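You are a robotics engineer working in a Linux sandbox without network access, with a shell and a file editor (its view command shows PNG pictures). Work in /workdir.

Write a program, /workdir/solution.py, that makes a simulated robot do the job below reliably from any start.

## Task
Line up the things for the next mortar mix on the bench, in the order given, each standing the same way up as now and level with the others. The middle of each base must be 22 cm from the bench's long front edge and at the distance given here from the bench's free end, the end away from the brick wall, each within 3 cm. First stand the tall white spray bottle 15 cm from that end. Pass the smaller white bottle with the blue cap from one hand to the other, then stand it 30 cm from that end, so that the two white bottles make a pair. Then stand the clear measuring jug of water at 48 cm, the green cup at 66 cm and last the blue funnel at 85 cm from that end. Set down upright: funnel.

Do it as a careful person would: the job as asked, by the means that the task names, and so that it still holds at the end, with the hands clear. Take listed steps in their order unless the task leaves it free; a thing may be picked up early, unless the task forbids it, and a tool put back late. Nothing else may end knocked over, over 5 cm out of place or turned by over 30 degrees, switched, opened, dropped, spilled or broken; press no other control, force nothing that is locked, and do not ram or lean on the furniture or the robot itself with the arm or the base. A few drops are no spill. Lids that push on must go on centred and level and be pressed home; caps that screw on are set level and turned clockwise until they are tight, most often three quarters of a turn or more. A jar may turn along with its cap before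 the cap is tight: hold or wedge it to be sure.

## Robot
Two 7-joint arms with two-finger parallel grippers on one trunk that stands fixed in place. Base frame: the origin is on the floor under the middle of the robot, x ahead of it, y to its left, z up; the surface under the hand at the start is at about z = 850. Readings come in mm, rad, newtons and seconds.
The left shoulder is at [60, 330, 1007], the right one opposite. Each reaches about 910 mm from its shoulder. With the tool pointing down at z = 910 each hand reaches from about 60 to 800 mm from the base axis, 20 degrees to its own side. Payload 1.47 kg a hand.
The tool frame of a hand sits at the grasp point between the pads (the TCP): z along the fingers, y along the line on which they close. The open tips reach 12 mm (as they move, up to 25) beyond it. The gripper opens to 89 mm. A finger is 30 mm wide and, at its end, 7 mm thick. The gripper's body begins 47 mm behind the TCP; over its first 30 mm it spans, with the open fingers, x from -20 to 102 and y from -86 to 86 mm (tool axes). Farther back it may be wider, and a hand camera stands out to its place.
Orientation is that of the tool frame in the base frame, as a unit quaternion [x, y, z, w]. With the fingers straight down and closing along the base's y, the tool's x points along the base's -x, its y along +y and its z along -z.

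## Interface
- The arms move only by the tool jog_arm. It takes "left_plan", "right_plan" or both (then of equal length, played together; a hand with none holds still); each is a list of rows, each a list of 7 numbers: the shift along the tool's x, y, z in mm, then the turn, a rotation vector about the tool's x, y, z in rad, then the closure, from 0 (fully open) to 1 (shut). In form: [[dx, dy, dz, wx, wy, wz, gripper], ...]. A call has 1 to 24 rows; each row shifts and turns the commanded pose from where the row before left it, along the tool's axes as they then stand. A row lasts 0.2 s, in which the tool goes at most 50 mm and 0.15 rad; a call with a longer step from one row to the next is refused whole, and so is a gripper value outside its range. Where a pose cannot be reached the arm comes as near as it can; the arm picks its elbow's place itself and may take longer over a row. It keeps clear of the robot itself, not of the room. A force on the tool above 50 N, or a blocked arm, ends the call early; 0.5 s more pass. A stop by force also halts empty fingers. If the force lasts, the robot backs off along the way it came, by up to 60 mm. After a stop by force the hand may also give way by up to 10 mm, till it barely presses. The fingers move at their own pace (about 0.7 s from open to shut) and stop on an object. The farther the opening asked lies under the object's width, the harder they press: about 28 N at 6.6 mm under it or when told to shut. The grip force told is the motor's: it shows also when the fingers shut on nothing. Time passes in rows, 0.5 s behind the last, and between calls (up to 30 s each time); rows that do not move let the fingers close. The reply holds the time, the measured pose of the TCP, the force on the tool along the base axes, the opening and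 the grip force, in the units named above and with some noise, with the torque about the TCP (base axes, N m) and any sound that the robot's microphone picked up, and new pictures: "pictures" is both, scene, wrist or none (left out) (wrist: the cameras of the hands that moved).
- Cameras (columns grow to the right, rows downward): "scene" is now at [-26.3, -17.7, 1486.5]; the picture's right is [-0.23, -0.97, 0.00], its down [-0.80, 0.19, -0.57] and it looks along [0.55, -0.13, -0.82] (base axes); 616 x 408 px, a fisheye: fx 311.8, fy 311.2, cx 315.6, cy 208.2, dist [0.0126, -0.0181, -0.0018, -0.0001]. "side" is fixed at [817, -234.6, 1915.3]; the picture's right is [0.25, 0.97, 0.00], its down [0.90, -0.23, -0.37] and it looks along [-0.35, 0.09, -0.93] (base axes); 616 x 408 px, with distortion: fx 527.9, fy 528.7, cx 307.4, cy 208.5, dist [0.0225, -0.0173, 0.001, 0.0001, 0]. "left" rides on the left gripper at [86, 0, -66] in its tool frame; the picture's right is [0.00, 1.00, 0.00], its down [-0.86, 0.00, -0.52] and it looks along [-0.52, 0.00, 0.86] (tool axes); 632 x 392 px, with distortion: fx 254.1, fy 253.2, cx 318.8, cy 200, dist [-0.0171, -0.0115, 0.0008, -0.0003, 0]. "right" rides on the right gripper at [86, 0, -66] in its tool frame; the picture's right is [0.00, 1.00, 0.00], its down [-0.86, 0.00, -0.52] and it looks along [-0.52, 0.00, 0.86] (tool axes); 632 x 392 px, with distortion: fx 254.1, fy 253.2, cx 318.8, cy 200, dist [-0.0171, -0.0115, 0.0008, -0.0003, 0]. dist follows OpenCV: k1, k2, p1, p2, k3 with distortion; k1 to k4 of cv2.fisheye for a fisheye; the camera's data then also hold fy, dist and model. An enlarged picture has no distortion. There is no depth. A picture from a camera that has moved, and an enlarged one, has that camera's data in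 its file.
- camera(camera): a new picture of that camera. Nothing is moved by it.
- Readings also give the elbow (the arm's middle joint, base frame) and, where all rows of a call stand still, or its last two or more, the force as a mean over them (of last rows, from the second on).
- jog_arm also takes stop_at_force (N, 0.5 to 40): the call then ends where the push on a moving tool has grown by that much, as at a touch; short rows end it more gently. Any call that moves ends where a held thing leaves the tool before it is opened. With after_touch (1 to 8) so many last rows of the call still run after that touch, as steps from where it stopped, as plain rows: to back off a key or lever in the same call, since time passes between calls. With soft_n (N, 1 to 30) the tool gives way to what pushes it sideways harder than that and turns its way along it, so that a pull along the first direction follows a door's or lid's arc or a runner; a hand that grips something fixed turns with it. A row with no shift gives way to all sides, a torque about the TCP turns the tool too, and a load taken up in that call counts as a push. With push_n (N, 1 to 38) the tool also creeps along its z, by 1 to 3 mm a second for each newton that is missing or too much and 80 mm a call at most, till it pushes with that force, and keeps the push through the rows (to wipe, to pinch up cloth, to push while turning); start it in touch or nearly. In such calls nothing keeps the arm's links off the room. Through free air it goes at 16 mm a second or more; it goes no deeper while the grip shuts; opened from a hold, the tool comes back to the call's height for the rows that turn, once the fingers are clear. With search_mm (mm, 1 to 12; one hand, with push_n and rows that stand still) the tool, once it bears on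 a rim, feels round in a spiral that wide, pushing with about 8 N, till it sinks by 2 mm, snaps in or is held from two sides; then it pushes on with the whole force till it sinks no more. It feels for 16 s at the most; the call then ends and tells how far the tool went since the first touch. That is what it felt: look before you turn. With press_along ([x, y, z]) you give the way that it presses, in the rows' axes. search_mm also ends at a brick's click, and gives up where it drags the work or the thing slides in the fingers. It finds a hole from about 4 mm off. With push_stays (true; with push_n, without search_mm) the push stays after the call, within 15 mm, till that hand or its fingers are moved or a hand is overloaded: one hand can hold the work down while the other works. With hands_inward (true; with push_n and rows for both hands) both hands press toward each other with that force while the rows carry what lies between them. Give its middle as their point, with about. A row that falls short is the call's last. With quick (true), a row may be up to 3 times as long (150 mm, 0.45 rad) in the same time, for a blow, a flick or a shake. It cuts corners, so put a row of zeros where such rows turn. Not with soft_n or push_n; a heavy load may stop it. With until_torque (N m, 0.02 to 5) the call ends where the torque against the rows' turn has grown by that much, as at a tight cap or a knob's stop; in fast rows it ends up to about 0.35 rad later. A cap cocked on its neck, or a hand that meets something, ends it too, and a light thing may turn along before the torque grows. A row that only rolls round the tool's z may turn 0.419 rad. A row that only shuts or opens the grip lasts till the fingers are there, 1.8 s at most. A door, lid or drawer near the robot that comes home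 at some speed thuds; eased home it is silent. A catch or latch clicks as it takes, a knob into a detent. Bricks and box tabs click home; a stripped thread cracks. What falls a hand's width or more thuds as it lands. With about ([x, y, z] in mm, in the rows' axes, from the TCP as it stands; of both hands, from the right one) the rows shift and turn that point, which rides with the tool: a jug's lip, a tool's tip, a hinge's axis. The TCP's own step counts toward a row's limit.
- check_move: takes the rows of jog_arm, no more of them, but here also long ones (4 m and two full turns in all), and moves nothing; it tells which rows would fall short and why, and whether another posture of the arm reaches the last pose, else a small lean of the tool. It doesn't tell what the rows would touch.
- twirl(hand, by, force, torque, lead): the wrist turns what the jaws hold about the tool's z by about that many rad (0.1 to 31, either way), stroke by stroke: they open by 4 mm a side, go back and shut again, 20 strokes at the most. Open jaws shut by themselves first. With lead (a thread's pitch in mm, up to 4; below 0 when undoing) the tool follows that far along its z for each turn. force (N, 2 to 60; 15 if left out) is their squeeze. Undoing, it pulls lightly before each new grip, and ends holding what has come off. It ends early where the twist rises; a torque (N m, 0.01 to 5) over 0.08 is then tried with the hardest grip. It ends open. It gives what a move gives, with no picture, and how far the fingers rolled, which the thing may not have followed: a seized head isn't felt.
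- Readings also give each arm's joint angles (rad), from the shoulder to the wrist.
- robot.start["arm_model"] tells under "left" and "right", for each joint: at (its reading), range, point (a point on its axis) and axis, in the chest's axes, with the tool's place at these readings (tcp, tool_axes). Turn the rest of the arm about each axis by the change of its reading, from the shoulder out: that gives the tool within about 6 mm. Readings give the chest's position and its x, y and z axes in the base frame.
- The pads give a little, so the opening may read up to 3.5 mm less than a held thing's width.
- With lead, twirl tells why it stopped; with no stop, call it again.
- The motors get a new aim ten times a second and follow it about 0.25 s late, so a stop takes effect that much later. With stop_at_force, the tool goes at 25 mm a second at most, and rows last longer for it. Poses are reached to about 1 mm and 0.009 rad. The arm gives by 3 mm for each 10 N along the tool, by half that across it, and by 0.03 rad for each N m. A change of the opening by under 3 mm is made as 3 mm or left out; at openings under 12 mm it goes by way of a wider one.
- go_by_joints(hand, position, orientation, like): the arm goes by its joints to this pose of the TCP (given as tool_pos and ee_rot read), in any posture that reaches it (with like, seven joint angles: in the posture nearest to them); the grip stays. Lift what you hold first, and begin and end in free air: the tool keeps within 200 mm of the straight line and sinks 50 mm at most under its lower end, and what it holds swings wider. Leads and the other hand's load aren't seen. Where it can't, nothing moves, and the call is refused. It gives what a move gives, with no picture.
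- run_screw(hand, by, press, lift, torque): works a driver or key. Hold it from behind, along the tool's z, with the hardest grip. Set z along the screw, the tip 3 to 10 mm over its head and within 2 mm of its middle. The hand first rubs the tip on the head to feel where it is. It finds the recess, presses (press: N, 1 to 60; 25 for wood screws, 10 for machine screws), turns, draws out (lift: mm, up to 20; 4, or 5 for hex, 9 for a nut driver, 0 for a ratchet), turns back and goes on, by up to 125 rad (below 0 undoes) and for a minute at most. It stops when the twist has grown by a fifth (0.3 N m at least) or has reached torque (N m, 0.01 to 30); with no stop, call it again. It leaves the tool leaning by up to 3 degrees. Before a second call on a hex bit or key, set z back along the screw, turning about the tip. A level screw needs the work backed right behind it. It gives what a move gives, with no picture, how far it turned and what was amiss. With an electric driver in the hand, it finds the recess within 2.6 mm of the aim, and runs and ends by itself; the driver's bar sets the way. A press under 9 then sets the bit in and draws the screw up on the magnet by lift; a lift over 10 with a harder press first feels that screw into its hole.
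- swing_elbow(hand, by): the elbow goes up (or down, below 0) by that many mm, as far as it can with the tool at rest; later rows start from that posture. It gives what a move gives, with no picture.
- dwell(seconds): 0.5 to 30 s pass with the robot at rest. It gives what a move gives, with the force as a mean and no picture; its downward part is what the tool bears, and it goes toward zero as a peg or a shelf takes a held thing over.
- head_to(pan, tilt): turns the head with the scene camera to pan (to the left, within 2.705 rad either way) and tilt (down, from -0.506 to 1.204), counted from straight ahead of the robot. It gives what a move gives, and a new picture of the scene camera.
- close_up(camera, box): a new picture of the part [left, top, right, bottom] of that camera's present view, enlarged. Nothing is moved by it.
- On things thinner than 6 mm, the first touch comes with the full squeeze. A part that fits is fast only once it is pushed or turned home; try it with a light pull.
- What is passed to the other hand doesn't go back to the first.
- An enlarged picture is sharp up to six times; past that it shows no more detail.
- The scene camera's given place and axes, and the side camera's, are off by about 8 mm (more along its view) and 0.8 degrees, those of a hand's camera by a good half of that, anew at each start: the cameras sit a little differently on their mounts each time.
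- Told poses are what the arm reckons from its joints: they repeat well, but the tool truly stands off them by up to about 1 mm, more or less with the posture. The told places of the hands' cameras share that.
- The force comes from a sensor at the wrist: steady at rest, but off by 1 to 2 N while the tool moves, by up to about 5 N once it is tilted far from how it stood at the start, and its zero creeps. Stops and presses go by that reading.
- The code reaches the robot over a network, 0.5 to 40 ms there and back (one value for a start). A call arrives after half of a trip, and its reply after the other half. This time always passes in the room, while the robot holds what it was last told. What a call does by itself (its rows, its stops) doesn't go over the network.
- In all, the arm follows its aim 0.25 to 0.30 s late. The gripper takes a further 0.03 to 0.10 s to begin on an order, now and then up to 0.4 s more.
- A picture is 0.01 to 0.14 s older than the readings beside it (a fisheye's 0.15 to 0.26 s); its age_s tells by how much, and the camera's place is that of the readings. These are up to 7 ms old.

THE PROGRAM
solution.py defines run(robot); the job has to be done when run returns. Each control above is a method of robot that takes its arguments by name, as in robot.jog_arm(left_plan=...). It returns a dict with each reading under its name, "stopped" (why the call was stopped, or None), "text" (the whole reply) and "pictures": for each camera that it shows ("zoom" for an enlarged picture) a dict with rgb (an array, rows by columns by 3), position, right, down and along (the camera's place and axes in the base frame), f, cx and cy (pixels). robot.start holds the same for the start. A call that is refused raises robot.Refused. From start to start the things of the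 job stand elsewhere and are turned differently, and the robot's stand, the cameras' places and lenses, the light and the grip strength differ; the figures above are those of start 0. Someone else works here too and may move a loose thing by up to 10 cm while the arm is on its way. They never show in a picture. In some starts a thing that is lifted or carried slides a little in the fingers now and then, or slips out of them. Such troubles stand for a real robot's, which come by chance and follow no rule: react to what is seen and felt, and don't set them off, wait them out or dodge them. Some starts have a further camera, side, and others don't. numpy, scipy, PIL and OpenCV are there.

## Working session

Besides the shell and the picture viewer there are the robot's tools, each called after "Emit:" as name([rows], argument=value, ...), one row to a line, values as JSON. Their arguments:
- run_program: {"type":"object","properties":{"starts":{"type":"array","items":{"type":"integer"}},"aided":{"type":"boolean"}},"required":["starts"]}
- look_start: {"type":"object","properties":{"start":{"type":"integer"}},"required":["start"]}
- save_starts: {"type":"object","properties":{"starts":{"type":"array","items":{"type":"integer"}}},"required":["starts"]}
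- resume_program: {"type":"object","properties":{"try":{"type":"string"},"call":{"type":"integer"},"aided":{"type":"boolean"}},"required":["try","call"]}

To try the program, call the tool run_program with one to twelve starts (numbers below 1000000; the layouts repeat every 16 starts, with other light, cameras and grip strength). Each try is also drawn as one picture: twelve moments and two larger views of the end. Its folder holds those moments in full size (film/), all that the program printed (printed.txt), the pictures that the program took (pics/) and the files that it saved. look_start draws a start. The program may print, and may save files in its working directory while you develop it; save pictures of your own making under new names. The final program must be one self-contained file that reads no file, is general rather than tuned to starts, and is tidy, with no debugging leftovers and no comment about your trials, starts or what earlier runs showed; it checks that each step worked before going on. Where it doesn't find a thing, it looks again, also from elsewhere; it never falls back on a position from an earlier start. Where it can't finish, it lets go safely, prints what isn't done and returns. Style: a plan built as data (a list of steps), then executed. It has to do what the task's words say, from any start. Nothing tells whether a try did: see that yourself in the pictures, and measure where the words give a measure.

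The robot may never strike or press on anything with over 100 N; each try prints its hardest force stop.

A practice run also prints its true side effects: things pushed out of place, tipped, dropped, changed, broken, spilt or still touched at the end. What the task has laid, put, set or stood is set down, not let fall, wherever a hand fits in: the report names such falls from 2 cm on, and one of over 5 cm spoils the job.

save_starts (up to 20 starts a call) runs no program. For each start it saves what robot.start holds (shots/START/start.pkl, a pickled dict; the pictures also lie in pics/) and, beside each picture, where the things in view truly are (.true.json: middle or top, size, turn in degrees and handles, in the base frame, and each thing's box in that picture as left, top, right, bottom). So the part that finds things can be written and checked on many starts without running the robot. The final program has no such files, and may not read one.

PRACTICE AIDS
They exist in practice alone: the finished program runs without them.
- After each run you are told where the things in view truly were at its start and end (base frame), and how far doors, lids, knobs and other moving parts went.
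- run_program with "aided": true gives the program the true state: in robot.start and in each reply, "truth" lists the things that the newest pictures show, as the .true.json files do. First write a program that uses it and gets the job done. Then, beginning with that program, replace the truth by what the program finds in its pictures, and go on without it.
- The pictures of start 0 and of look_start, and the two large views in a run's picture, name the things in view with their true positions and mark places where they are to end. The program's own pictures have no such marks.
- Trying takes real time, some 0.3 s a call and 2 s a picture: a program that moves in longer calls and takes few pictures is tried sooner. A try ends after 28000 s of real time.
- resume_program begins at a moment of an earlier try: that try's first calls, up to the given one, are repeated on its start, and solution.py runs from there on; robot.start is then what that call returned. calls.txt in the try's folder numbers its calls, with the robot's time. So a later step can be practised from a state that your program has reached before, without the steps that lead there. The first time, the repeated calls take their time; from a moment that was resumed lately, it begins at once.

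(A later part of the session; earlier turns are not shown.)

```bash
cd /workdir; cat src/50_routes.py src/60_job.py
```

```text
# ---------------------------------------------------------------- planning

CARRY_HEIGHT = 30
PASS_HEIGHT = 40
HOVER = 70               # of the tool behind its grip, on the way in and out
CLEAR_STRIP = 300        # of the bench along its front edge; bricks and machines stand behind it


@dataclass(frozen=True)
class Hold:
    hand: str
    name: str
    grip: Grip

    def tool(self, thing_pose):
        return thing_pose @ self.grip.tool


def cheapest(priced):
    """The items of (cost, item) pairs that can be had at all, cheapest first."""
    return [item for cost, item in sorted(priced, key=lambda pair: pair[0]) if np.isfinite(cost)]


def back_of_bench(bench):
    """Where a hand must keep out: low over the bricks behind the clear strip, high over the machines at the back."""
    return np.array([[*bench.point(CLEAR_STRIP + depth, from_end)[:2], BENCH_Z, radius, height, 0]
                     for depth, radius, height in ((55, 50, 65), (160, 70, 65), (360, 80, 350))
                     for from_end in range(0, 1400, 70)])


def floor_gap(solid):
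    return (solid[:, 2] - solid[:, 4] - solid[:, 5]).min() - BENCH_Z


def way_in_gap(tool, opening, obstacles):
    """Least room round the hand while it comes in along its fingers."""
    shifts = -np.linspace(0, HOVER, 5)[:, None] * tool.R[:, 2]
    return gaps(placed(hand_solid(opening), tool), obstacles, shifts).min()


def crowding(gap):
    return np.inf if gap < 4 else max(40 - gap, 0) ** 2 * 0.004


def effort(hand, tool, opening, obstacles):
    """Cost of coming in to a grip and out again; infinite where that cannot be done."""
    cost = max(strain(hand, tool), strain(hand, tool.backed(HOVER)))
    return cost if np.isinf(cost) else cost + crowding(way_in_gap(tool, opening, obstacles))


def free_air_routes(hand, start, goal, opening, obstacles):
    """Routes for an empty hand that keep clear of the obstacles, shortest first."""
    solid = hand_solid(opening)
    routes = [[goal]]
    low = min(start.p[2], goal.p[2])
    for z in np.arange(low + 40, 1290, 40):
        a, b = start.at_height(max(z, start.p[2])), goal.at_height(max(z, goal.p[2]))
        routes += [[a, b, goal], [a, goal], [b, goal]]
        for lead in (a, start):
            for x in (350, 450):
                via = Pose(np.array([x, (start.p[1] + goal.p[1]) / 2, z]), goal.R)
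                routes += [[lead, via, b, goal], [lead, via, goal]]
    routes += [[start.at_height(max(1200, start.p[2])), REST[hand], goal.at_height(max(1200, goal.p[2])), goal]]
    routes.sort(key=lambda r: sum(np.linalg.norm(b.p - a.p) for a, b in itertools.pairwise([start, *r])))
    at_ends = min(gaps(placed(solid, pose), obstacles)[0] for pose in (start, goal))
    for margin in (35, 15):
        for route in routes:
            if any(np.isinf(strain(hand, pose)) for pose in route[:-1] if pose is not start):
                continue
            swept = np.vstack([placed(solid, pose) for pose in sweep(hand, [start, *route], 25, 0.2)])
            if gaps(swept, obstacles)[0] > min(margin, at_ends - 2) and floor_gap(swept) > 10:
                yield route


def level_route(solid, shift, obstacles, allowed):
    """Level shifts that take a solid round the obstacles to the given shift, and the least room on the way."""
    cell = 10.0
    low, high = np.minimum(shift[:2], 0) - 260, np.maximum(shift[:2], 0) + 260
    xs, ys = (np.arange(np.floor(a / cell), np.ceil(b / cell) + 1) * cell for a, b in zip(low, high))
    spots = np.stack([*np.meshgrid(xs, ys, indexing="ij"), np.zeros((len(xs), len(ys)))], axis=-1).reshape(-1, 3)
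    room = np.where(allowed(spots), gaps(solid, obstacles, spots), -1.0)
    toll = 1 + np.clip(40 - room, 0, 40) ** 2 / 60 + 400 * (room < 6)
    index = np.arange(len(spots)).reshape(len(xs), len(ys))
    first, second = [], []
    for i, j in [(0, 1), (1, 0), (1, 1), (1, -1), (1, 2), (2, 1), (1, -2), (2, -1)]:
        part = index[:len(xs) - i, max(-j, 0):len(ys) - max(j, 0)].ravel()
        first.append(part)
        second.append(part + i * len(ys) + j)
    first, second = np.concatenate(first), np.concatenate(second)
    length = np.linalg.norm(spots[first] - spots[second], axis=1) * (toll[first] + toll[second])
    source, node = (int(np.linalg.norm(spots[:, :2] - end, axis=1).argmin()) for end in ((0, 0), shift[:2]))
    graph = sparse.csr_matrix((length, (first, second)), shape=(len(spots),) * 2)
    before = dijkstra(graph, directed=False, indices=source, return_predecessors=True)[1]
    nodes = [node]
    while nodes[-1] != source:
        nodes.append(before[nodes[-1]])
    line = np.float32(spots[nodes[::-1], :2])
    corners = cv2.approxPolyDP(line[:, None], 4.0, False)[1:-1, 0]
    return [np.array([*c, 0.0]) for c in corners] + [shift], room[nodes].min()


# ---------------------------------------------------------------- doing the job

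CLOSE_ENOUGH = 10        # between a base's middle and its goal
TRIES = 10               # for each step
STRETCH = 5              # rows of a carry between two checks of the hold
TOUR_SHIFTS = [(0, 0, 0), (50, -90, 0), (10, 110, 20), (70, 30, -20)]    # ahead, outward, up


class Job:
    def __init__(self, robot):
        self.arms = Arms(robot)
        self.eyes = Eyes(self.arms)
        self.hold = None
        self.held_at = None      # the opening and the load at which the hold began
        self.taker = {}          # things that have been passed on, and the hand they went to

    # ---- what is where

    def goal(self, step):
        return self.eyes.bench.point(FROM_FRONT, step.from_end)

    def is_done(self, step):
        return (step.thing not in self.eyes.lost and (step.action != "pass" or step.thing in self.taker)
                and np.linalg.norm(self.eyes.poses[step.thing].p - self.goal(step)) < CLOSE_ENOUGH)

    def things(self, *ignored):
        return np.vstack([NOTHING] + [placed(KINDS[name].solid, pose) for name, pose in self.eyes.poses.items()
                                      if name not in ignored])

    def obstacles(self, *ignored):
        return np.vstack([self.things(*ignored), back_of_bench(self.eyes.bench) if self.eyes.bench else NOTHING])

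    def room_at(self, name, spot):
        """Between a thing, stood at the spot, and the others."""
        return gaps(placed(KINDS[name].solid, Pose(spot, self.eyes.poses[name].R).at_height(BENCH_Z)), self.things(name))[0]

    def tour(self, shift):
        """Views from above the bench with both hands, and from the head."""
        views = []
        for hand, side in SIDE.items():
            self.park(OTHER[hand])
            for lookout in LOOKOUTS[hand]:
                with suppress(Trouble):
                    self.travel(hand, lookout.shifted(np.multiply(shift, (1, side, 1))))
                    views.append(self.eyes.view(hand))
        return views + [self.eyes.close_up(point, 300) for point in OVERVIEW]

    def take_stock(self):
        """Make sure of the bench and of all things' places, from other lookouts where need be."""
        eyes, earlier = self.eyes, []
        if not eyes.lost:
            eyes.look_round()
        for shift in TOUR_SHIFTS:
            if not eyes.lost:
                return
            views = self.tour(shift)
            if not eyes.bench:
                earlier += views
                eyes.learn_bench(earlier)
            if eyes.bench:
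                eyes.find_lost(views)
        if eyes.lost:
            raise Trouble("cannot find " + (", ".join(sorted(eyes.lost)) + " standing" if eyes.bench else "the bench"))

    # ---- empty hands

    def travel(self, hand, goal):
        arms = self.arms
        obstacles = np.vstack([self.obstacles(), arms.solid(OTHER[hand])])
        for route in itertools.islice(free_air_routes(hand, arms.pose(hand), goal, arms.opening(hand), obstacles), 12):
            if arms.can_follow((hand, route)):
                return arms.go(hand, route)
        raise Trouble(f"the {hand} hand has no free way")

    def park(self, hand):
        if np.linalg.norm(self.arms.pose(hand).p - REST[hand].p) > 20:
            try:
                self.travel(hand, REST[hand])
            except Trouble:
                self.arms.untwist(hand)

    # ---- taking hold and letting go

    def take(self, hold):
        """Bring the open hand to a thing, looking on the way, and close it."""
        arms, eyes, hand, name = self.arms, self.eyes, hold.hand, hold.name
        arms.open(hand, hold.grip.opening)
        self.travel(hand, hold.tool(eyes.poses[name]).backed(HOVER))
        before = eyes.poses[name]
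        if eyes.look(hand, name) > 15 or abs(wrap(eyes.poses[name].yaw - before.yaw)) > 0.3:
            raise Trouble(f"the {name} is not where it was")
        tool = hold.tool(eyes.poses[name])
        try:
            arms.go(hand, [tool.backed(HOVER)], 100)
            arms.go(hand, [tool], 60, stop_at_force=6)
            if eyes.look(hand, name) > 9:
                raise Trouble(f"the {name} is not between the fingers")
            arms.fingers(hand, KINDS[name].squeeze)
            if abs(arms.opening(hand) - hold.grip.width) > 4 or self.is_empty(hold):
                raise Trouble(f"the {hand} hand has no proper hold of the {name}")
        except Trouble:
            self.let_go(hold)
            raise

    def is_empty(self, hold):
        return self.arms.opening(hold.hand) < KINDS[hold.name].squeeze + 1

    def is_secure(self):
        """Whether the fingers stand as they did and still bear the thing's weight."""
        hand, (opening, load) = self.hold.hand, self.held_at
        return (abs(self.arms.opening(hand) - opening) < 2 and not self.is_empty(self.hold)
                and self.arms.load(hand) > load - max(0.6 * KINDS[self.hold.name].weight, 2))

    def pick_up(self, hold, height):
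        arms, hand = self.arms, hold.hand
        self.take(hold)
        self.hold, opening = hold, arms.opening(hand)
        arms.go(hand, [arms.pose(hand).shifted(height * UP)], 50)
        self.held_at = opening, arms.load(hand)
        if not self.is_secure():
            raise Trouble(f"the {hold.name} slipped in the {hand} hand")

    def held_pose(self):
        """Where the held thing is, by the hand's own place."""
        pose = self.arms.pose(self.hold.hand) @ self.hold.grip.tool.inverse()
        return Pose(pose.p, turn(pose.yaw * UP))

    def let_go(self, hold):
        self.arms.open(hold.hand, hold.grip.opening)
        self.arms.move(hold.hand, [self.arms.pose(hold.hand).backed(HOVER)], 120)

    def set_down(self):
        """Lower the held thing until the bench bears it, let go, and see where it stands."""
        arms, hold, pose = self.arms, self.hold, self.held_pose()
        self.hold, self.eyes.poses[hold.name] = None, pose.at_height(BENCH_Z)
        if not self.is_empty(hold):
            arms.move(hold.hand, [arms.pose(hold.hand).shifted((BENCH_Z - pose.p[2] - 5) * UP)], 25, stop_at_force=3)
        self.let_go(hold)
        self.eyes.look(hold.hand, hold.name)

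    # ---- carrying

    def carry_route(self, target):
        """Tool poses that take the held thing to above the target, as low as there is room."""
        hold, bench = self.hold, self.eyes.bench
        tool, pose = self.arms.pose(hold.hand), self.held_pose()
        thing = placed(KINDS[hold.name].solid, pose)
        solid = np.vstack([placed(hand_solid(hold.grip.width), tool), thing])
        depth = bench.from_front(pose.p)
        deepest = CLEAR_STRIP - (bench.from_front(thing[:, :3]) + thing[:, 3]).max() + depth

        def over_bench(shifts):
            inward, along = depth + shifts @ bench.inward, shifts @ bench.along
            coming_out = (inward < depth + 15) & (np.abs(along) < 25)
            return ((inward > min(40, depth - 12)) & (bench.from_end(pose.p) + along > 40)
                    & ((inward < max(deepest, FROM_FRONT + 15)) | coming_out))

        shift = (target - pose.p) * (1, 1, 0)
        for rise in (0, 15, 70, 130, 170):
            shifts, room = level_route(solid + (0, 0, rise, 0, 0, 0), shift, self.things(hold.name), over_bench)
            route = [tool.shifted(step + rise * UP) for step in [np.zeros(3), *shifts]] + [tool.shifted(shift)]
            if room >= 7 and self.arms.can_follow((hold.hand, route)):
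                return sweep(hold.hand, [tool, *route], 20, 1)[1:]
        raise Trouble(f"there is no free way for the {hold.name}")

    def carry(self, target):
        hand, name = self.hold.hand, self.hold.name
        self.eyes.look_round(name)
        path = self.carry_route(target)
        for first in range(0, len(path), STRETCH):
            self.arms.go(hand, path[first:first + STRETCH], 110)
            if not self.is_secure() and (self.is_empty(self.hold) or self.room_at(name, self.held_pose().p) > 0):
                raise Trouble(f"the {name} slipped in the {hand} hand")

    def carry_legs(self, hold, target, height):
        pose = self.eyes.poses[hold.name]
        start, end = hold.tool(pose), hold.tool(Pose(target, pose.R))
        return [start.backed(HOVER), start, start.shifted(height * UP), end.shifted(height * UP), end, end.backed(HOVER)]

    def choose_hold(self, name, target):
        """The easiest hold in which one hand can take a thing to the target, or None."""
        pose, obstacles = self.eyes.poses[name], self.obstacles(name)
        hands = [self.taker[name]] if name in self.taker else sorted(SIDE, key=lambda h: -SIDE[h] * (pose.p + target)[1])
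        costs = [(3 * rank + grip.cost + sum(effort(hand, at @ grip.tool, grip.opening, obstacles)
                                             for at in (pose, Pose(target, pose.R))), Hold(hand, name, grip))
                 for rank, hand in enumerate(hands) for grip in KINDS[name].grips]
        for hold in cheapest(costs)[:25]:
            self.park(OTHER[hold.hand])
            if self.arms.can_follow((hold.hand, self.carry_legs(hold, target, CARRY_HEIGHT))):
                return hold
        return None

    def move_thing(self, name, targets):
        """Take a thing to the first of the targets that a hand can bring it to."""
        for target in targets:
            hold = self.choose_hold(name, target)
            if hold:
                self.pick_up(hold, CARRY_HEIGHT)
                self.carry(target)
                return self.set_down()
        raise Trouble(f"no hand can move the {name}")

    def spare_spots(self, name, near):
        """Free spots in front of the row, nearest first."""
        spots = self.eyes.bench.point(*np.mgrid[70:100:20, 80:1200:40].reshape(2, -1))
        spots = [spot for spot in spots if self.room_at(name, spot) > 40]
        return sorted(spots, key=lambda spot: np.linalg.norm(spot - near))

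    def clear_goal(self, step):
        """Move aside whatever has come to stand where a thing is to go; returns whether anything was moved."""
        poses = self.eyes.poses
        wanted = placed(KINDS[step.thing].solid, Pose(self.goal(step), poses[step.thing].R))
        for name in poses:
            if name != step.thing and gaps(wanted, placed(KINDS[name].solid, poses[name]))[0] < 8:
                self.move_thing(name, self.spare_spots(name, poses[name].p)[:6])
                return True
        return False

    # ---- passing from hand to hand

    def meetings(self, name, giver, target):
        """Ways to pass a thing, easiest first: the giver's hold, where the hands meet, and the taker's holds."""
        pose, obstacles, taker = self.eyes.poses[name], self.obstacles(name), OTHER[giver]

        def efforts(hand, grips, at):
            return np.array([effort(hand, at @ grip.tool, grip.opening, obstacles) for grip in grips])

        firsts = KINDS[name].grips
        fixed = (np.array([[2 * first.cost + crowding(way_in_gap(second.tool, second.opening,
                                                                 placed(hand_solid(first.opening), first.tool)))
                            for second in BODY_GRIPS] for first in firsts])
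                 + efforts(giver, firsts, pose)[:, None] + efforts(taker, BODY_GRIPS, Pose(target, pose.R)))
        comes_from = unit(np.array([pose.R @ grip.tool.backed(WRIST).p * (1, 1, 0) for grip in BODY_GRIPS]))
        ways = []
        for spot in self.eyes.bench.point(*np.mgrid[70:250:40, 300:950:50].reshape(2, -1)):
            if self.room_at(name, spot) > 25:
                at = Pose(spot + PASS_HEIGHT * UP, pose.R)
                apart = np.arccos(comes_from @ unit((SHOULDER[giver] - spot) * (1, 1, 0)))
                total = (fixed + efforts(giver, firsts, at)[:, None] + efforts(taker, BODY_GRIPS, at)
                         + 6 * np.maximum(1.2 - apart, 0) + np.linalg.norm(spot - target) / 400)
                best = total.min(axis=1).argmin()
                seconds = cheapest((cost, Hold(taker, name, grip)) for cost, grip in zip(total[best], BODY_GRIPS))
                ways.append((total[best].min(), (Hold(giver, name, firsts[best]), spot, seconds[:4])))
        return cheapest(ways)

    def taking_legs(self, hold, pose, target):
        start, end = hold.tool(pose), hold.tool(Pose(target, pose.R))
        return [(hold.hand, [start.backed(HOVER), start]), (OTHER[hold.hand], [REST[OTHER[hold.hand]]]),
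                (hold.hand, [end.shifted(PASS_HEIGHT * UP), end, end.backed(HOVER)])]

    def choose_meeting(self, name, target):
        pose = self.eyes.poses[name]
        for giver in sorted(SIDE, key=lambda hand: SIDE[hand] * target[1]):
            self.park(OTHER[giver])
            for first, spot, seconds in self.meetings(name, giver, target)[:20]:
                bringing = giver, self.carry_legs(first, spot, PASS_HEIGHT)[:4]
                if self.arms.can_follow(bringing):
                    at = Pose(spot + PASS_HEIGHT * UP, pose.R)
                    for second in seconds:
                        if self.arms.can_follow(bringing, *self.taking_legs(second, at, target)):
                            return first, spot, second
        raise Trouble(f"the hands cannot meet with the {name}")

    def hand_over(self, second):
        first, name = self.hold, second.name
        self.eyes.poses[name] = self.held_pose()
        self.take(second)
        self.arms.open(first.hand, first.grip.opening)
        self.hold, self.taker[name] = second, second.hand
        self.held_at = self.arms.opening(second.hand), self.arms.load(second.hand)
        self.let_go(first)
        self.park(first.hand)

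    # ---- the steps

    def stand(self, step):
        start, goal = self.eyes.poses[step.thing].p, self.goal(step)
        self.move_thing(step.thing, [goal, *self.spare_spots(step.thing, (start + goal) / 2)[:4]])

    def pass_and_stand(self, step):
        first, spot, second = self.choose_meeting(step.thing, self.goal(step))
        self.pick_up(first, PASS_HEIGHT)
        self.carry(spot)
        self.hand_over(second)
        self.carry(self.goal(step))
        self.set_down()

    def attempt(self, step):
        try:
            if self.clear_goal(step):
                return
            if step.action == "pass" and step.thing not in self.taker:
                self.pass_and_stand(step)
            else:
                self.stand(step)
        except Trouble as trouble:
            print(f"{step.thing}: {trouble}")
            if self.hold:
                with suppress(Trouble):
                    self.set_down()

    def carry_out(self, plan):
        """Work on the first step that does not hold, until all hold with the hands out of the way."""
        self.eyes.turn_head()
        for hand in SIDE:
            self.arms.untwist(hand)
        tries = Counter()
        while True:
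            if not self.eyes.lost and all(map(self.is_done, plan)):
                self.clear_hands()
            self.take_stock()
            step = next((step for step in plan if not self.is_done(step)), None)
            if step is None or tries[step] == TRIES:
                return
            tries[step] += 1
            self.attempt(step)

    def clear_hands(self):
        for hand in SIDE:
            with suppress(Trouble):
                self.park(hand)


def run(robot):
    job = Job(robot)
    try:
        job.carry_out(PLAN)
    except Trouble as trouble:
        print(f"Giving up: {trouble}")
    job.clear_hands()
    for step in PLAN:
        print(f"{'Done' if job.is_done(step) else 'NOT DONE'}: {step.action} the {step.thing}")
```

```bash
cd /workdir; cat src/40_views.py src/42_outlines.py src/44_eyes.py
```

```text
# ---------------------------------------------------------------- pictures

CAMERAS = ("scene", "left", "right")
MOUNT_DOUBT = np.array([[9, 9, 14, 0.015, 0.015, 0.015]] + [[5, 5, 5, 0.008, 0.008, 0.008]] * 2)
BENCH_TINT = np.array([1.13, 1.0, 0.88])        # of the bench's top in white light


def sample(image, pixels, outside=0.0):
    """The image's values at pixels of shape (rows, columns, 2)."""
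    return cv2.remap(image, pixels.astype(np.float32), None, cv2.INTER_LINEAR,
                     borderMode=cv2.BORDER_CONSTANT, borderValue=(outside,) * 4)


def blurred(image, sigma):
    return cv2.GaussianBlur(image, (0, 0), sigma)


def hidden(points, eye, blockers):
    """Which points lie behind one of the balls."""
    rays = unit(points - eye)
    to = blockers[:, :3] - eye
    along = rays @ to.T
    near = (to ** 2).sum(axis=1) - along ** 2 < blockers[:, 5] ** 2
    return (near & (along > 0) & (along < np.linalg.norm(points - eye, axis=1)[:, None])).any(axis=1)


class View:
    """A picture with the place it was taken from."""

    def __init__(self, camera, picture, robot):
        self.camera = camera
        self.rgb = picture["rgb"].astype(np.float32) + 6
        self.size = np.array(self.rgb.shape[1::-1])
        self.focal = np.array([picture["f"], picture.get("fy", picture["f"])])
        self.centre = np.array([picture["cx"], picture["cy"]])
        self.fisheye = picture.get("model") == "fisheye"
        self.dist = np.array(picture.get("dist", np.zeros(5)), float)
        axes = np.column_stack([picture[axis] for axis in ("right", "down", "along")])
        self.told = Pose(np.array(picture["position"], float), Rotation.from_matrix(axes).as_matrix())
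        self.pose = self.told
        self.white = np.ones(3, np.float32)
        self.robot = robot[np.linalg.norm(robot[:, :3] - self.pose.p, axis=1) > robot[:, 5] + 10]
        self.fields = {}

    def remount(self, mount):
        """Correct the told place by a shift and a turn in the camera's own axes."""
        self.pose = self.told @ Pose(mount[:3], turn(mount[3:]))

    def project(self, points):
        """Pixels of points; far outside the picture for those that the lens cannot see."""
        local = (points - self.pose.p) @ self.pose.R
        x, y, z, k = local[..., 0], local[..., 1], local[..., 2], self.dist
        off_axis = np.hypot(x, y) + 1e-6
        if self.fisheye:
            angle = np.arctan2(off_axis, z)
            scale = angle * np.polyval([*k[::-1], 1], angle ** 2) / off_axis
            x, y, seen = x * scale, y * scale, angle < 1.05
        else:
            seen = z > 0.5 * off_axis
            x, y = x / np.where(seen, z, 1e9), y / np.where(seen, z, 1e9)
            r2 = x * x + y * y
            scale = 1 + r2 * (k[0] + r2 * (k[1] + r2 * k[4]))
            x, y = (x * scale + 2 * k[2] * x * y + k[3] * (r2 + 2 * x * x),
                    y * scale + 2 * k[3] * x * y + k[2] * (r2 + 2 * y * y))
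        return np.where(seen[..., None], np.stack([x, y], axis=-1) * self.focal + self.centre, -1e4)

    def holds(self, pixels):
        return ((pixels >= 1) & (pixels <= self.size - 2)).all(axis=-1)

    def from_above(self):
        """The picture laid onto the plane of the bench's top, and where it covers that plane."""
        pixels = self.project(PLANE)
        behind = hidden(PLANE[::4, ::4].reshape(-1, 3), self.pose.p, self.robot).reshape(PLANE[::4, ::4].shape[:2])
        behind = np.kron(ndimage.binary_dilation(behind), np.ones((4, 4), bool))
        return sample(self.rgb, pixels, 1.0), self.holds(pixels) & ~behind


PLANE_CELL = 2.0
PLANE = np.stack(np.meshgrid(np.arange(160, 1000, PLANE_CELL), np.arange(-880, 800, PLANE_CELL), [BENCH_Z],
                             indexing="ij"), axis=-1)[:, :, 0]


def bench_colour(views):
    """The bench's usual colour in the pictures of one camera: that of the warmer half of its top."""
    near = (PLANE[..., 0] > 420) & (PLANE[..., 0] < 650) & (np.abs(PLANE[..., 1]) < 420)
    colours = np.vstack([image[covered & near] for image, covered in map(View.from_above, views)])
    warmth = colours[:, 0] / colours[:, 2]
    return np.median(colours[warmth > np.median(warmth)], axis=0)


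def tan_share(image, colour):
    """1 where a picture has the bench's tan, 0 where it is grey or of another colour."""
    red, green, blue = np.moveaxis(np.log(blurred(image, 1.0) / colour), -1, 0)
    return (np.clip((0.2 - np.abs(red - blue)) / 0.1, 0, 1) * (np.abs(red + blue - 2 * green) < 0.15)
            * (np.abs(green) < 0.7))


def matches_on_bench(first, second, reach):
    """Pairs of places on the plane where two views from above show the same patch of the bench."""
    half, pairs = 14, []
    (texture_a, usable_a), (texture_b, usable_b) = first, second
    rim = half + reach
    for i, j in np.argwhere((usable_a & usable_b)[rim:-rim:half, rim:-rim:half]) * half + rim:
        fit = cv2.matchTemplate(texture_b[i - rim:i + rim + 1, j - rim:j + rim + 1],
                                texture_a[i - half:i + half + 1, j - half:j + half + 1], cv2.TM_CCOEFF_NORMED)
        a, b = np.unravel_index(fit.argmax(), fit.shape)
        if fit[a, b] > 0.6 and 0 < a < 2 * reach and 0 < b < 2 * reach:
            peak = [(line[0] - line[2]) / (2 * (line[0] + line[2] - 2 * line[1]) - 1e-9)
                    for line in (fit[a - 1:a + 2, b], fit[a, b - 1:b + 2])]
            shift = (np.array([a, b]) - reach + peak) * PLANE_CELL
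            pairs.append([PLANE[i, j], PLANE[i, j] + [*shift, 0]])
    return np.array(pairs).reshape(-1, 2, 3)


def calibrate(views, colours):
    """Mount corrections, one row a camera, that make all views agree on the marks on the bench."""
    mounts = np.zeros((len(CAMERAS), 6))
    for reach, tolerance in ((20, 4.0), (5, 1.0)):
        maps = []
        for view in views:
            image, covered = view.from_above()
            warmth = np.log(image[..., 0] / image[..., 2]) - 0.7 * np.log(image[..., 1])
            tan = cv2.blur(tan_share(image, colours[view.camera]), (29, 29))
            maps.append((np.clip(blurred(warmth, 1.2) - blurred(warmth, 7), -0.15, 0.15),
                         ndimage.minimum_filter(covered, 29) & (tan > 0.45)))
        rays = []
        for (a, first), (b, second) in itertools.combinations(zip(views, maps), 2):
            if a.camera != "scene" or b.camera != "scene":
                pairs = matches_on_bench(first, second, reach)
                rays.append([(view, view.pose.inverse().place(pairs[:, k])) for k, view in enumerate((a, b))])

        def misfit(scaled):
            for view in views:
                view.remount((scaled.reshape(-1, 6) * MOUNT_DOUBT)[CAMERAS.index(view.camera)])
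            apart = []
            for pair in rays:
                hits = []
                for view, local in pair:
                    ray = local @ view.pose.R.T
                    hits.append(view.pose.p[:2] + ray[:, :2] * (BENCH_Z - view.pose.p[2]) / ray[:, 2:])
                apart.append((hits[0] - hits[1]).ravel() / tolerance)
            return np.concatenate([*apart, 0.5 * scaled])

        best = optimize.least_squares(misfit, (mounts / MOUNT_DOUBT).ravel(), loss="cauchy").x
        agreeing = int((np.abs(misfit(best)[:-best.size]) < 2).sum()) // 2
        mounts = best.reshape(-1, 6) * MOUNT_DOUBT
    return mounts, agreeing


@dataclass(frozen=True)
class Bench:
    corner: np.ndarray   # where the front edge meets the free end
    inward: np.ndarray
    along: np.ndarray

    def point(self, from_front, from_end):
        return self.corner + np.multiply.outer(from_front, self.inward) + np.multiply.outer(from_end, self.along)

    def from_front(self, points):
        return (points - self.corner) @ self.inward

    def from_end(self, points):
        return (points - self.corner) @ self.along


def find_bench(views, colours):
    """The bench's front edge and free end, and how clear they are: the lines at which the tan of its top stops.

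    A view only counts for lines that its camera stands inside of; from outside, the shelf below looks the same.
    """
    maps = []
    for view in views:
        image, covered = view.from_above()
        maps.append((view.pose.p, tan_share(image, colours[view.camera]), covered))
    marks = np.arange(-1200, 1200, PLANE_CELL)

    def strongest_step(direction, where):
        steps, weights = np.zeros(len(marks)), np.zeros(len(marks))
        for eye, tan, covered in maps:
            bins = ((PLANE[where & covered] @ direction - marks[0]) / PLANE_CELL + 0.5).astype(int)
            count = np.bincount(bins, minlength=len(marks))
            profile = np.bincount(bins, tan[where & covered], len(marks)) / np.maximum(count, 1)
            weight = ndimage.minimum_filter1d(count, 25) * (marks < eye @ direction)
            steps += weight * np.convolve(profile, [0.03] * 10 + [0.3, 0.4, -0.4, -0.3] + [-0.03] * 10, "same")
            weights += weight
        steps /= weights + 60
        return steps.max(), marks[steps.argmax()] - PLANE_CELL / 2

    middle = (np.abs(PLANE[..., 1] + 120) < 560) & (PLANE[..., 0] < 620)
    angles = np.radians(np.arange(-15, 15.1, 0.15))
    (front_step, front), angle = max((strongest_step(flat(angle), middle), angle) for angle in angles)
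    inward, along = flat(angle), flat(angle - np.pi / 2)
    end_step, end = strongest_step(along, (np.abs(PLANE @ inward - front - 170) < 160) & (PLANE[..., 1] > 100))
    return Bench(front * inward + end * along + BENCH_Z * UP, inward, along), min(front_step, end_step)

# ---------------------------------------------------------------- finding things by their outlines

@dataclass(frozen=True)
class Part:
    cue: str             # what shows its outline: "green", "blue", "edge" (any colour) or "glass"
    corners: np.ndarray  # of a convex body, in the thing's frame
    marks: int           # how many points of its outline are looked at
    round: bool = True   # looks the same however the thing is turned


def rings(*rows):
    """Corners on level rings, from rows (height, radius) or (height, radius along x, radius along y)."""
    circle = flat(np.linspace(0, 2 * np.pi, 32, endpoint=False))
    return np.vstack([circle * (radii[0], radii[-1], 0) + z * UP for z, *radii in rows])


def slab(width, *corners):
    """Corners of a flat body across the thing's y, from its side view's corners (x, z)."""
    return np.array([[x, side * width / 2, z] for x, z in corners for side in (-1, 1)], float)


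PARTS = {       # each thing from the top down
    "spray bottle": [
        Part("edge", slab(23, (-43, 268), (22, 268), (33, 255), (39, 230), (-43, 250)), 36, False),
        Part("green", slab(16, (-57, 251), (-57, 267), (-44, 267), (-44, 251)), 10, False),
        Part("green", rings((203, 16.5), (226, 16.5)), 20),
        Part("edge", rings((2, 54, 30), (104, 54, 30), (176, 14)), 40, False)],
    "small bottle": [
        Part("blue", rings((152, 18.5), (168, 18.5)), 40),
        Part("edge", rings((0, 34), (3, 35), (116, 35), (140, 15.5)), 40)],
    "jug": [
        Part("glass", rings((144, 59)), 36),
        Part("glass", rings((44, 50.5)), 36),
        Part("glass", rings((0, 50), (145, 58.5)), 40),
        Part("glass", slab(18, (58, 134), (93, 134), (93, 131), (58, 131)), 10, False),
        Part("glass", slab(19, (91, 128), (98, 128), (98, 32), (91, 32)), 16, False)],
    "cup": [
        Part("green", rings((0, 40), (85, 51.5)), 60)],
    "funnel": [
        Part("blue", rings((70, 7.5), (125, 5)), 20),
        Part("blue", rings((0, 57.5), (5, 57.5), (70, 7.5)), 60),
        Part("blue", slab(22, (56, 0), (76, 0), (76, 3), (56, 3)), 10, False)],
}


def within(points, polygon):
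    sides = np.roll(polygon, -1, axis=0) - polygon
    to = points[:, None] - polygon
    return (sides[:, 0] * to[..., 1] - sides[:, 1] * to[..., 0] > 0).all(axis=1)


def outline(parts, eye):
    """Points of the parts' outlines as seen from eye, the outline's direction at each, and their cues."""
    ahead = unit(parts[0].corners.mean(axis=0) + parts[-1].corners.mean(axis=0) - 2 * eye)
    right = unit(np.array([ahead[1] + 1e-6, -ahead[0], 0]))
    axes = np.column_stack([right, np.cross(ahead, right), ahead])

    def on_screen(points):
        local = (points - eye) @ axes
        return local[:, :2] / np.maximum(local[:, 2:], 5)

    hulls = [part.corners[cv2.convexHull(np.float32(on_screen(part.corners)), returnPoints=False)[:, 0]]
             for part in parts]
    lines = []
    for k, (part, hull) in enumerate(zip(parts, hulls)):
        sides = np.roll(hull, -1, axis=0) - hull
        ends = np.cumsum(np.linalg.norm(sides @ axes[:, :2], axis=1) + 1e-6)
        where = np.interp((np.arange(part.marks) + 0.5) / part.marks * ends[-1], [0, *ends], range(len(hull) + 1))
        side = where.astype(int)
        points = hull[side] + (where - side)[:, None] * sides[side]
        shown = np.ones(part.marks, bool)
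        for j, other in enumerate(parts):
            if other.cue != "glass" and (j < k or j > k and other.cue == part.cue != "edge"):
                shown &= ~within(on_screen(points), on_screen(hulls[j]))
        lines.append((points[shown], unit(sides[side][shown]), np.full(shown.sum(), part.cue)))
    return map(np.concatenate, zip(*lines))


def gradient(image):
    return cv2.Sobel(image, -1, 1, 0, scale=1 / 8), cv2.Sobel(image, -1, 0, 1, scale=1 / 8)


def cue_field(view, cue, blur):
    """Two numbers a pixel: the way into a colour, or the doubled angle of an edge's normal."""
    key = ("edge" if cue == "glass" else cue, blur)
    if key not in view.fields:
        logs = np.log(blurred(view.rgb / view.white, 0.8))
        red, green, blue = np.moveaxis(logs, -1, 0)
        if cue in ("green", "blue"):
            share = green - np.maximum(red, blue) - 0.08 if cue == "green" else np.minimum(blue - red - 0.3, blue - green)
            field = np.dstack(gradient(blurred(np.clip(share / 0.16, 0, 1), blur))) * 2.5 * np.hypot(blur, 0.8)
        else:
            gx, gy = gradient(logs)
            tensor = np.dstack([(gx * gx - gy * gy).sum(axis=2), 2 * (gx * gy).sum(axis=2), (gx * gx + gy * gy).sum(axis=2)])
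            noise = np.median(tensor[..., 2])
            tensor = blurred(tensor / np.sqrt(tensor[..., 2:] + noise), blur)
            field = tensor[..., :2] / (0.6 * tensor[..., 2:] + 0.4 * blurred(tensor[..., 2:], 2.5 * blur)[..., None])
        view.fields[key] = field
    return view.fields[key]


def match(views, parts, pose, shifts, reach, blockers):
    """For each shift of the pose: how well the views show the outline, and how many views' worth of it is in sight."""
    total, seen = np.zeros(len(shifts)), np.zeros(len(shifts))
    count = sum(part.marks for part in parts)
    for view in views:
        eye = view.pose.p
        points, directions, cues = outline(parts, pose.inverse().place(eye))
        points, directions = pose.place(points), directions @ pose.R.T
        pixels, further = view.project(np.array([points, points + directions]))
        shown = (np.abs(pixels - view.size / 2) < 0.7 * view.size).all(axis=1)
        shown &= ~hidden(points, eye, np.vstack([view.robot, blockers]))
        normals = np.arctan2(*((further - pixels) * (1, -1)).T)
        blur = 2.0 ** np.clip(np.round(np.log2(reach * view.focal[0] / np.linalg.norm(pose.p + 80 * UP - eye))), 0, 4)
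        for cue in set(cues[shown]):
            chosen = shown & (cues == cue)
            angle = normals[chosen] * (1 if cue in ("green", "blue") else 2)
            pixels = view.project(points[chosen] + shifts[:, None])
            field, inside = sample(cue_field(view, cue, blur), pixels), view.holds(pixels)
            total += (inside * (field[..., 0] * np.cos(angle) + field[..., 1] * np.sin(angle))).sum(axis=1) / count
            seen += inside.sum(axis=1) / count
    return total / (seen + 0.15), seen


@dataclass(frozen=True)
class Sighting:
    pose: Pose
    fit: float           # near 1 where the whole outline shows, near 0 for a wrong guess
    seen: float          # how many views' worth of the outline could be looked at


def best_nearby(views, parts, pose, span, step, turns, blockers):
    """The best fit within span of the pose, turned by any of the turns (degrees)."""
    line = np.arange(-span, span + step / 2, step)
    shifts = np.array([[x, y, 0] for x in line for y in line])
    sightings = []
    for angle in np.radians(turns):
        turned = Pose(pose.p, turn(angle * UP) @ pose.R)
        fit, seen = match(views, parts, turned, shifts, max(0.55 * step, 1.1), blockers)
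        sightings.append(Sighting(turned.shifted(shifts[fit.argmax()]), fit.max(), seen[fit.argmax()]))
    doubt = 0.002 * np.abs(turns) * (np.ptp(turns) < 90)
    return sightings[np.argmax([sighting.fit for sighting in sightings] - doubt)]


def refine(views, name, pose, blockers, swing=12):
    """The best fit close to the pose, turned by up to swing degrees."""
    parts = PARTS[name]
    turning = [part for part in parts if not part.round]
    if not turning:
        pose = best_nearby(views, parts, pose, 16, 4, [0], blockers).pose
    elif 2 * len(turning) > len(parts):
        pose = best_nearby(views, parts, pose, 16, 4, range(-swing, swing + 1, 12), blockers).pose
        pose = best_nearby(views, parts, pose, 4, 2, range(-6, 7, 2), blockers).pose
    else:
        for span, step in ((16, 4), (3, 1)):
            pose = best_nearby(views, [part for part in parts if part.round], pose, span, step, [0], blockers).pose
        pose = best_nearby(views, parts, pose, 0, 2, range(-swing, swing + 1, 3), blockers).pose
    return best_nearby(views, parts, pose, 4, 1, [0], blockers)


def search(views, name, spots, blockers):
    """The best fit within 50 mm of any of the spots, turned any way."""
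    parts = [part for part in PARTS[name] if part.round]
    rough = [best_nearby(views, parts, Pose(spot), 48, 8, [0], blockers) for spot in spots]
    rough.sort(key=lambda sighting: -sighting.fit)
    return max((refine(views, name, sighting.pose, blockers, 180) for sighting in rough[:4]),
               key=lambda sighting: sighting.fit)

# ---------------------------------------------------------------- keeping track of the things

HEAD = {"pan": -0.12, "tilt": 0.85}
OVERVIEW = [np.array([560.0, y, 920.0]) for y in (250, -100, -450)]
LOOKOUTS = {hand: [Pose(np.array([390.0, 260.0 * side, 1230.0]), pointing(np.pi)),
                   Pose(np.array([520.0, 190.0 * side, 1200.0]), pointing(-side * 0.2, 0.4)),
                   REST[hand]] for hand, side in SIDE.items()}
SURE, LIKELY, POSSIBLE = 0.55, 0.42, 0.3     # fits of an outline


class Eyes:
    """What the cameras tell of the bench and of where the things stand."""

    def __init__(self, arms):
        self.arms = arms
        self.mounts = {camera: np.zeros(6) for camera in CAMERAS}
        self.whites = {camera: np.ones(3, np.float32) for camera in CAMERAS}
        self.scene = None
        self.bench = None
        self.poses = {}
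        self.lost = set(KINDS)

    def corrected(self, view):
        view.remount(self.mounts[view.camera])
        view.white = self.whites[view.camera]
        return view

    def view(self, camera, box=None):
        if box:
            picture = self.arms.call("close_up", camera=camera, box=box)["pictures"]["zoom"]
        else:
            picture = self.arms.call("camera", camera=camera)["pictures"][camera]
        return self.corrected(View(camera, picture, np.vstack([self.arms.solid(hand) for hand in SIDE])))

    def turn_head(self):
        self.scene = View("scene", self.arms.call("head_to", **HEAD)["pictures"]["scene"], NOTHING)

    def close_up(self, point, radius):
        """The head's enlarged view of what lies round a point."""
        half = radius * self.scene.focal[0] / np.linalg.norm(point - self.scene.pose.p)
        middle = np.clip(self.scene.project(point), half, self.scene.size - half)
        return self.view("scene", [int(edge) for edge in (*(middle - half), *(middle + half))])

    def learn_bench(self, views):
        """Correct the cameras by one another and find the bench's edges; neither is kept unless it is clear."""
        if {view.camera for view in views} != set(CAMERAS):
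            return
        colours = {camera: bench_colour([view for view in views if view.camera == camera]) for camera in CAMERAS}
        mounts, agreeing = calibrate(views, colours)
        bench, clearness = find_bench(views, colours)
        if agreeing > 500 and clearness > 0.18:
            self.bench, self.mounts = bench, dict(zip(CAMERAS, mounts))
            self.whites = {camera: np.float32(colour / colour[1] / BENCH_TINT) for camera, colour in colours.items()}
            for view in views:
                self.corrected(view)

    def blockers(self, name):
        """The other things, as far as they hide what is behind them."""
        return np.vstack([NOTHING] + [as_balls(placed(KINDS[other].solid, pose)) for other, pose in self.poses.items()
                                      if other != name and PARTS[other][0].cue != "glass"])

    def find_lost(self, views):
        """Search the whole bench for the things whose place is not known."""
        spots = self.bench.point(*np.mgrid[50:550:100, 50:1300:100].reshape(2, -1))
        for name in sorted(self.lost, key=lambda name: -KINDS[name].height):
            sighting = search(views, name, spots, self.blockers(name))
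            if sighting.fit > LIKELY:
                self.poses[name] = sighting.pose
                self.lost.remove(name)

    def follow(self, name, view):
        """The best sighting of a thing round its last place; in doubt the head takes a closer look."""
        last, blockers = self.poses[name], self.blockers(name)

        def near(views):
            stayed = best_nearby(views, PARTS[name], last, 4, 1, [0], blockers)
            shifted = refine(views, name, last, blockers)
            return shifted if shifted.fit > stayed.fit + 0.02 else stayed

        sighting = near([view])
        if sighting.fit < SURE:
            views = [self.close_up(last.p + KINDS[name].height / 2 * UP, 230)] + [view] * (view.camera != "scene")
            sighting = near(views)
            if sighting.fit < SURE:
                spots = [last.p + (x, y, 0) for x in (-90, 0, 90) for y in (-90, 0, 90)]
                moved = search(views, name, spots, blockers)
                if moved.fit > max(sighting.fit + 0.08, LIKELY):
                    sighting = moved
        return sighting

    def look(self, hand, name):
        """Find a thing exactly with a hand's camera; returns how far it is from where it was thought to be."""
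        sighting, last = self.follow(name, self.view(hand)), self.poses[name]
        if sighting.fit < POSSIBLE:
            self.lost.add(name)
            raise Trouble(f"the {name} is not to be seen")
        self.poses[name] = sighting.pose
        return np.linalg.norm(sighting.pose.p - last.p)

    def look_round(self, *ignored):
        """See with the head whether the things still stand where they stood."""
        view = self.view("scene")
        for name in [name for name in self.poses if name not in self.lost and name not in ignored]:
            if match([view], PARTS[name], self.poses[name], np.zeros((1, 3)), 2, self.blockers(name))[1][0] < 0.5:
                continue
            sighting = self.follow(name, view)
            if sighting.fit < POSSIBLE:
                self.lost.add(name)
            elif np.linalg.norm(sighting.pose.p - self.poses[name].p) > 14:
                self.poses[name] = sighting.pose
```

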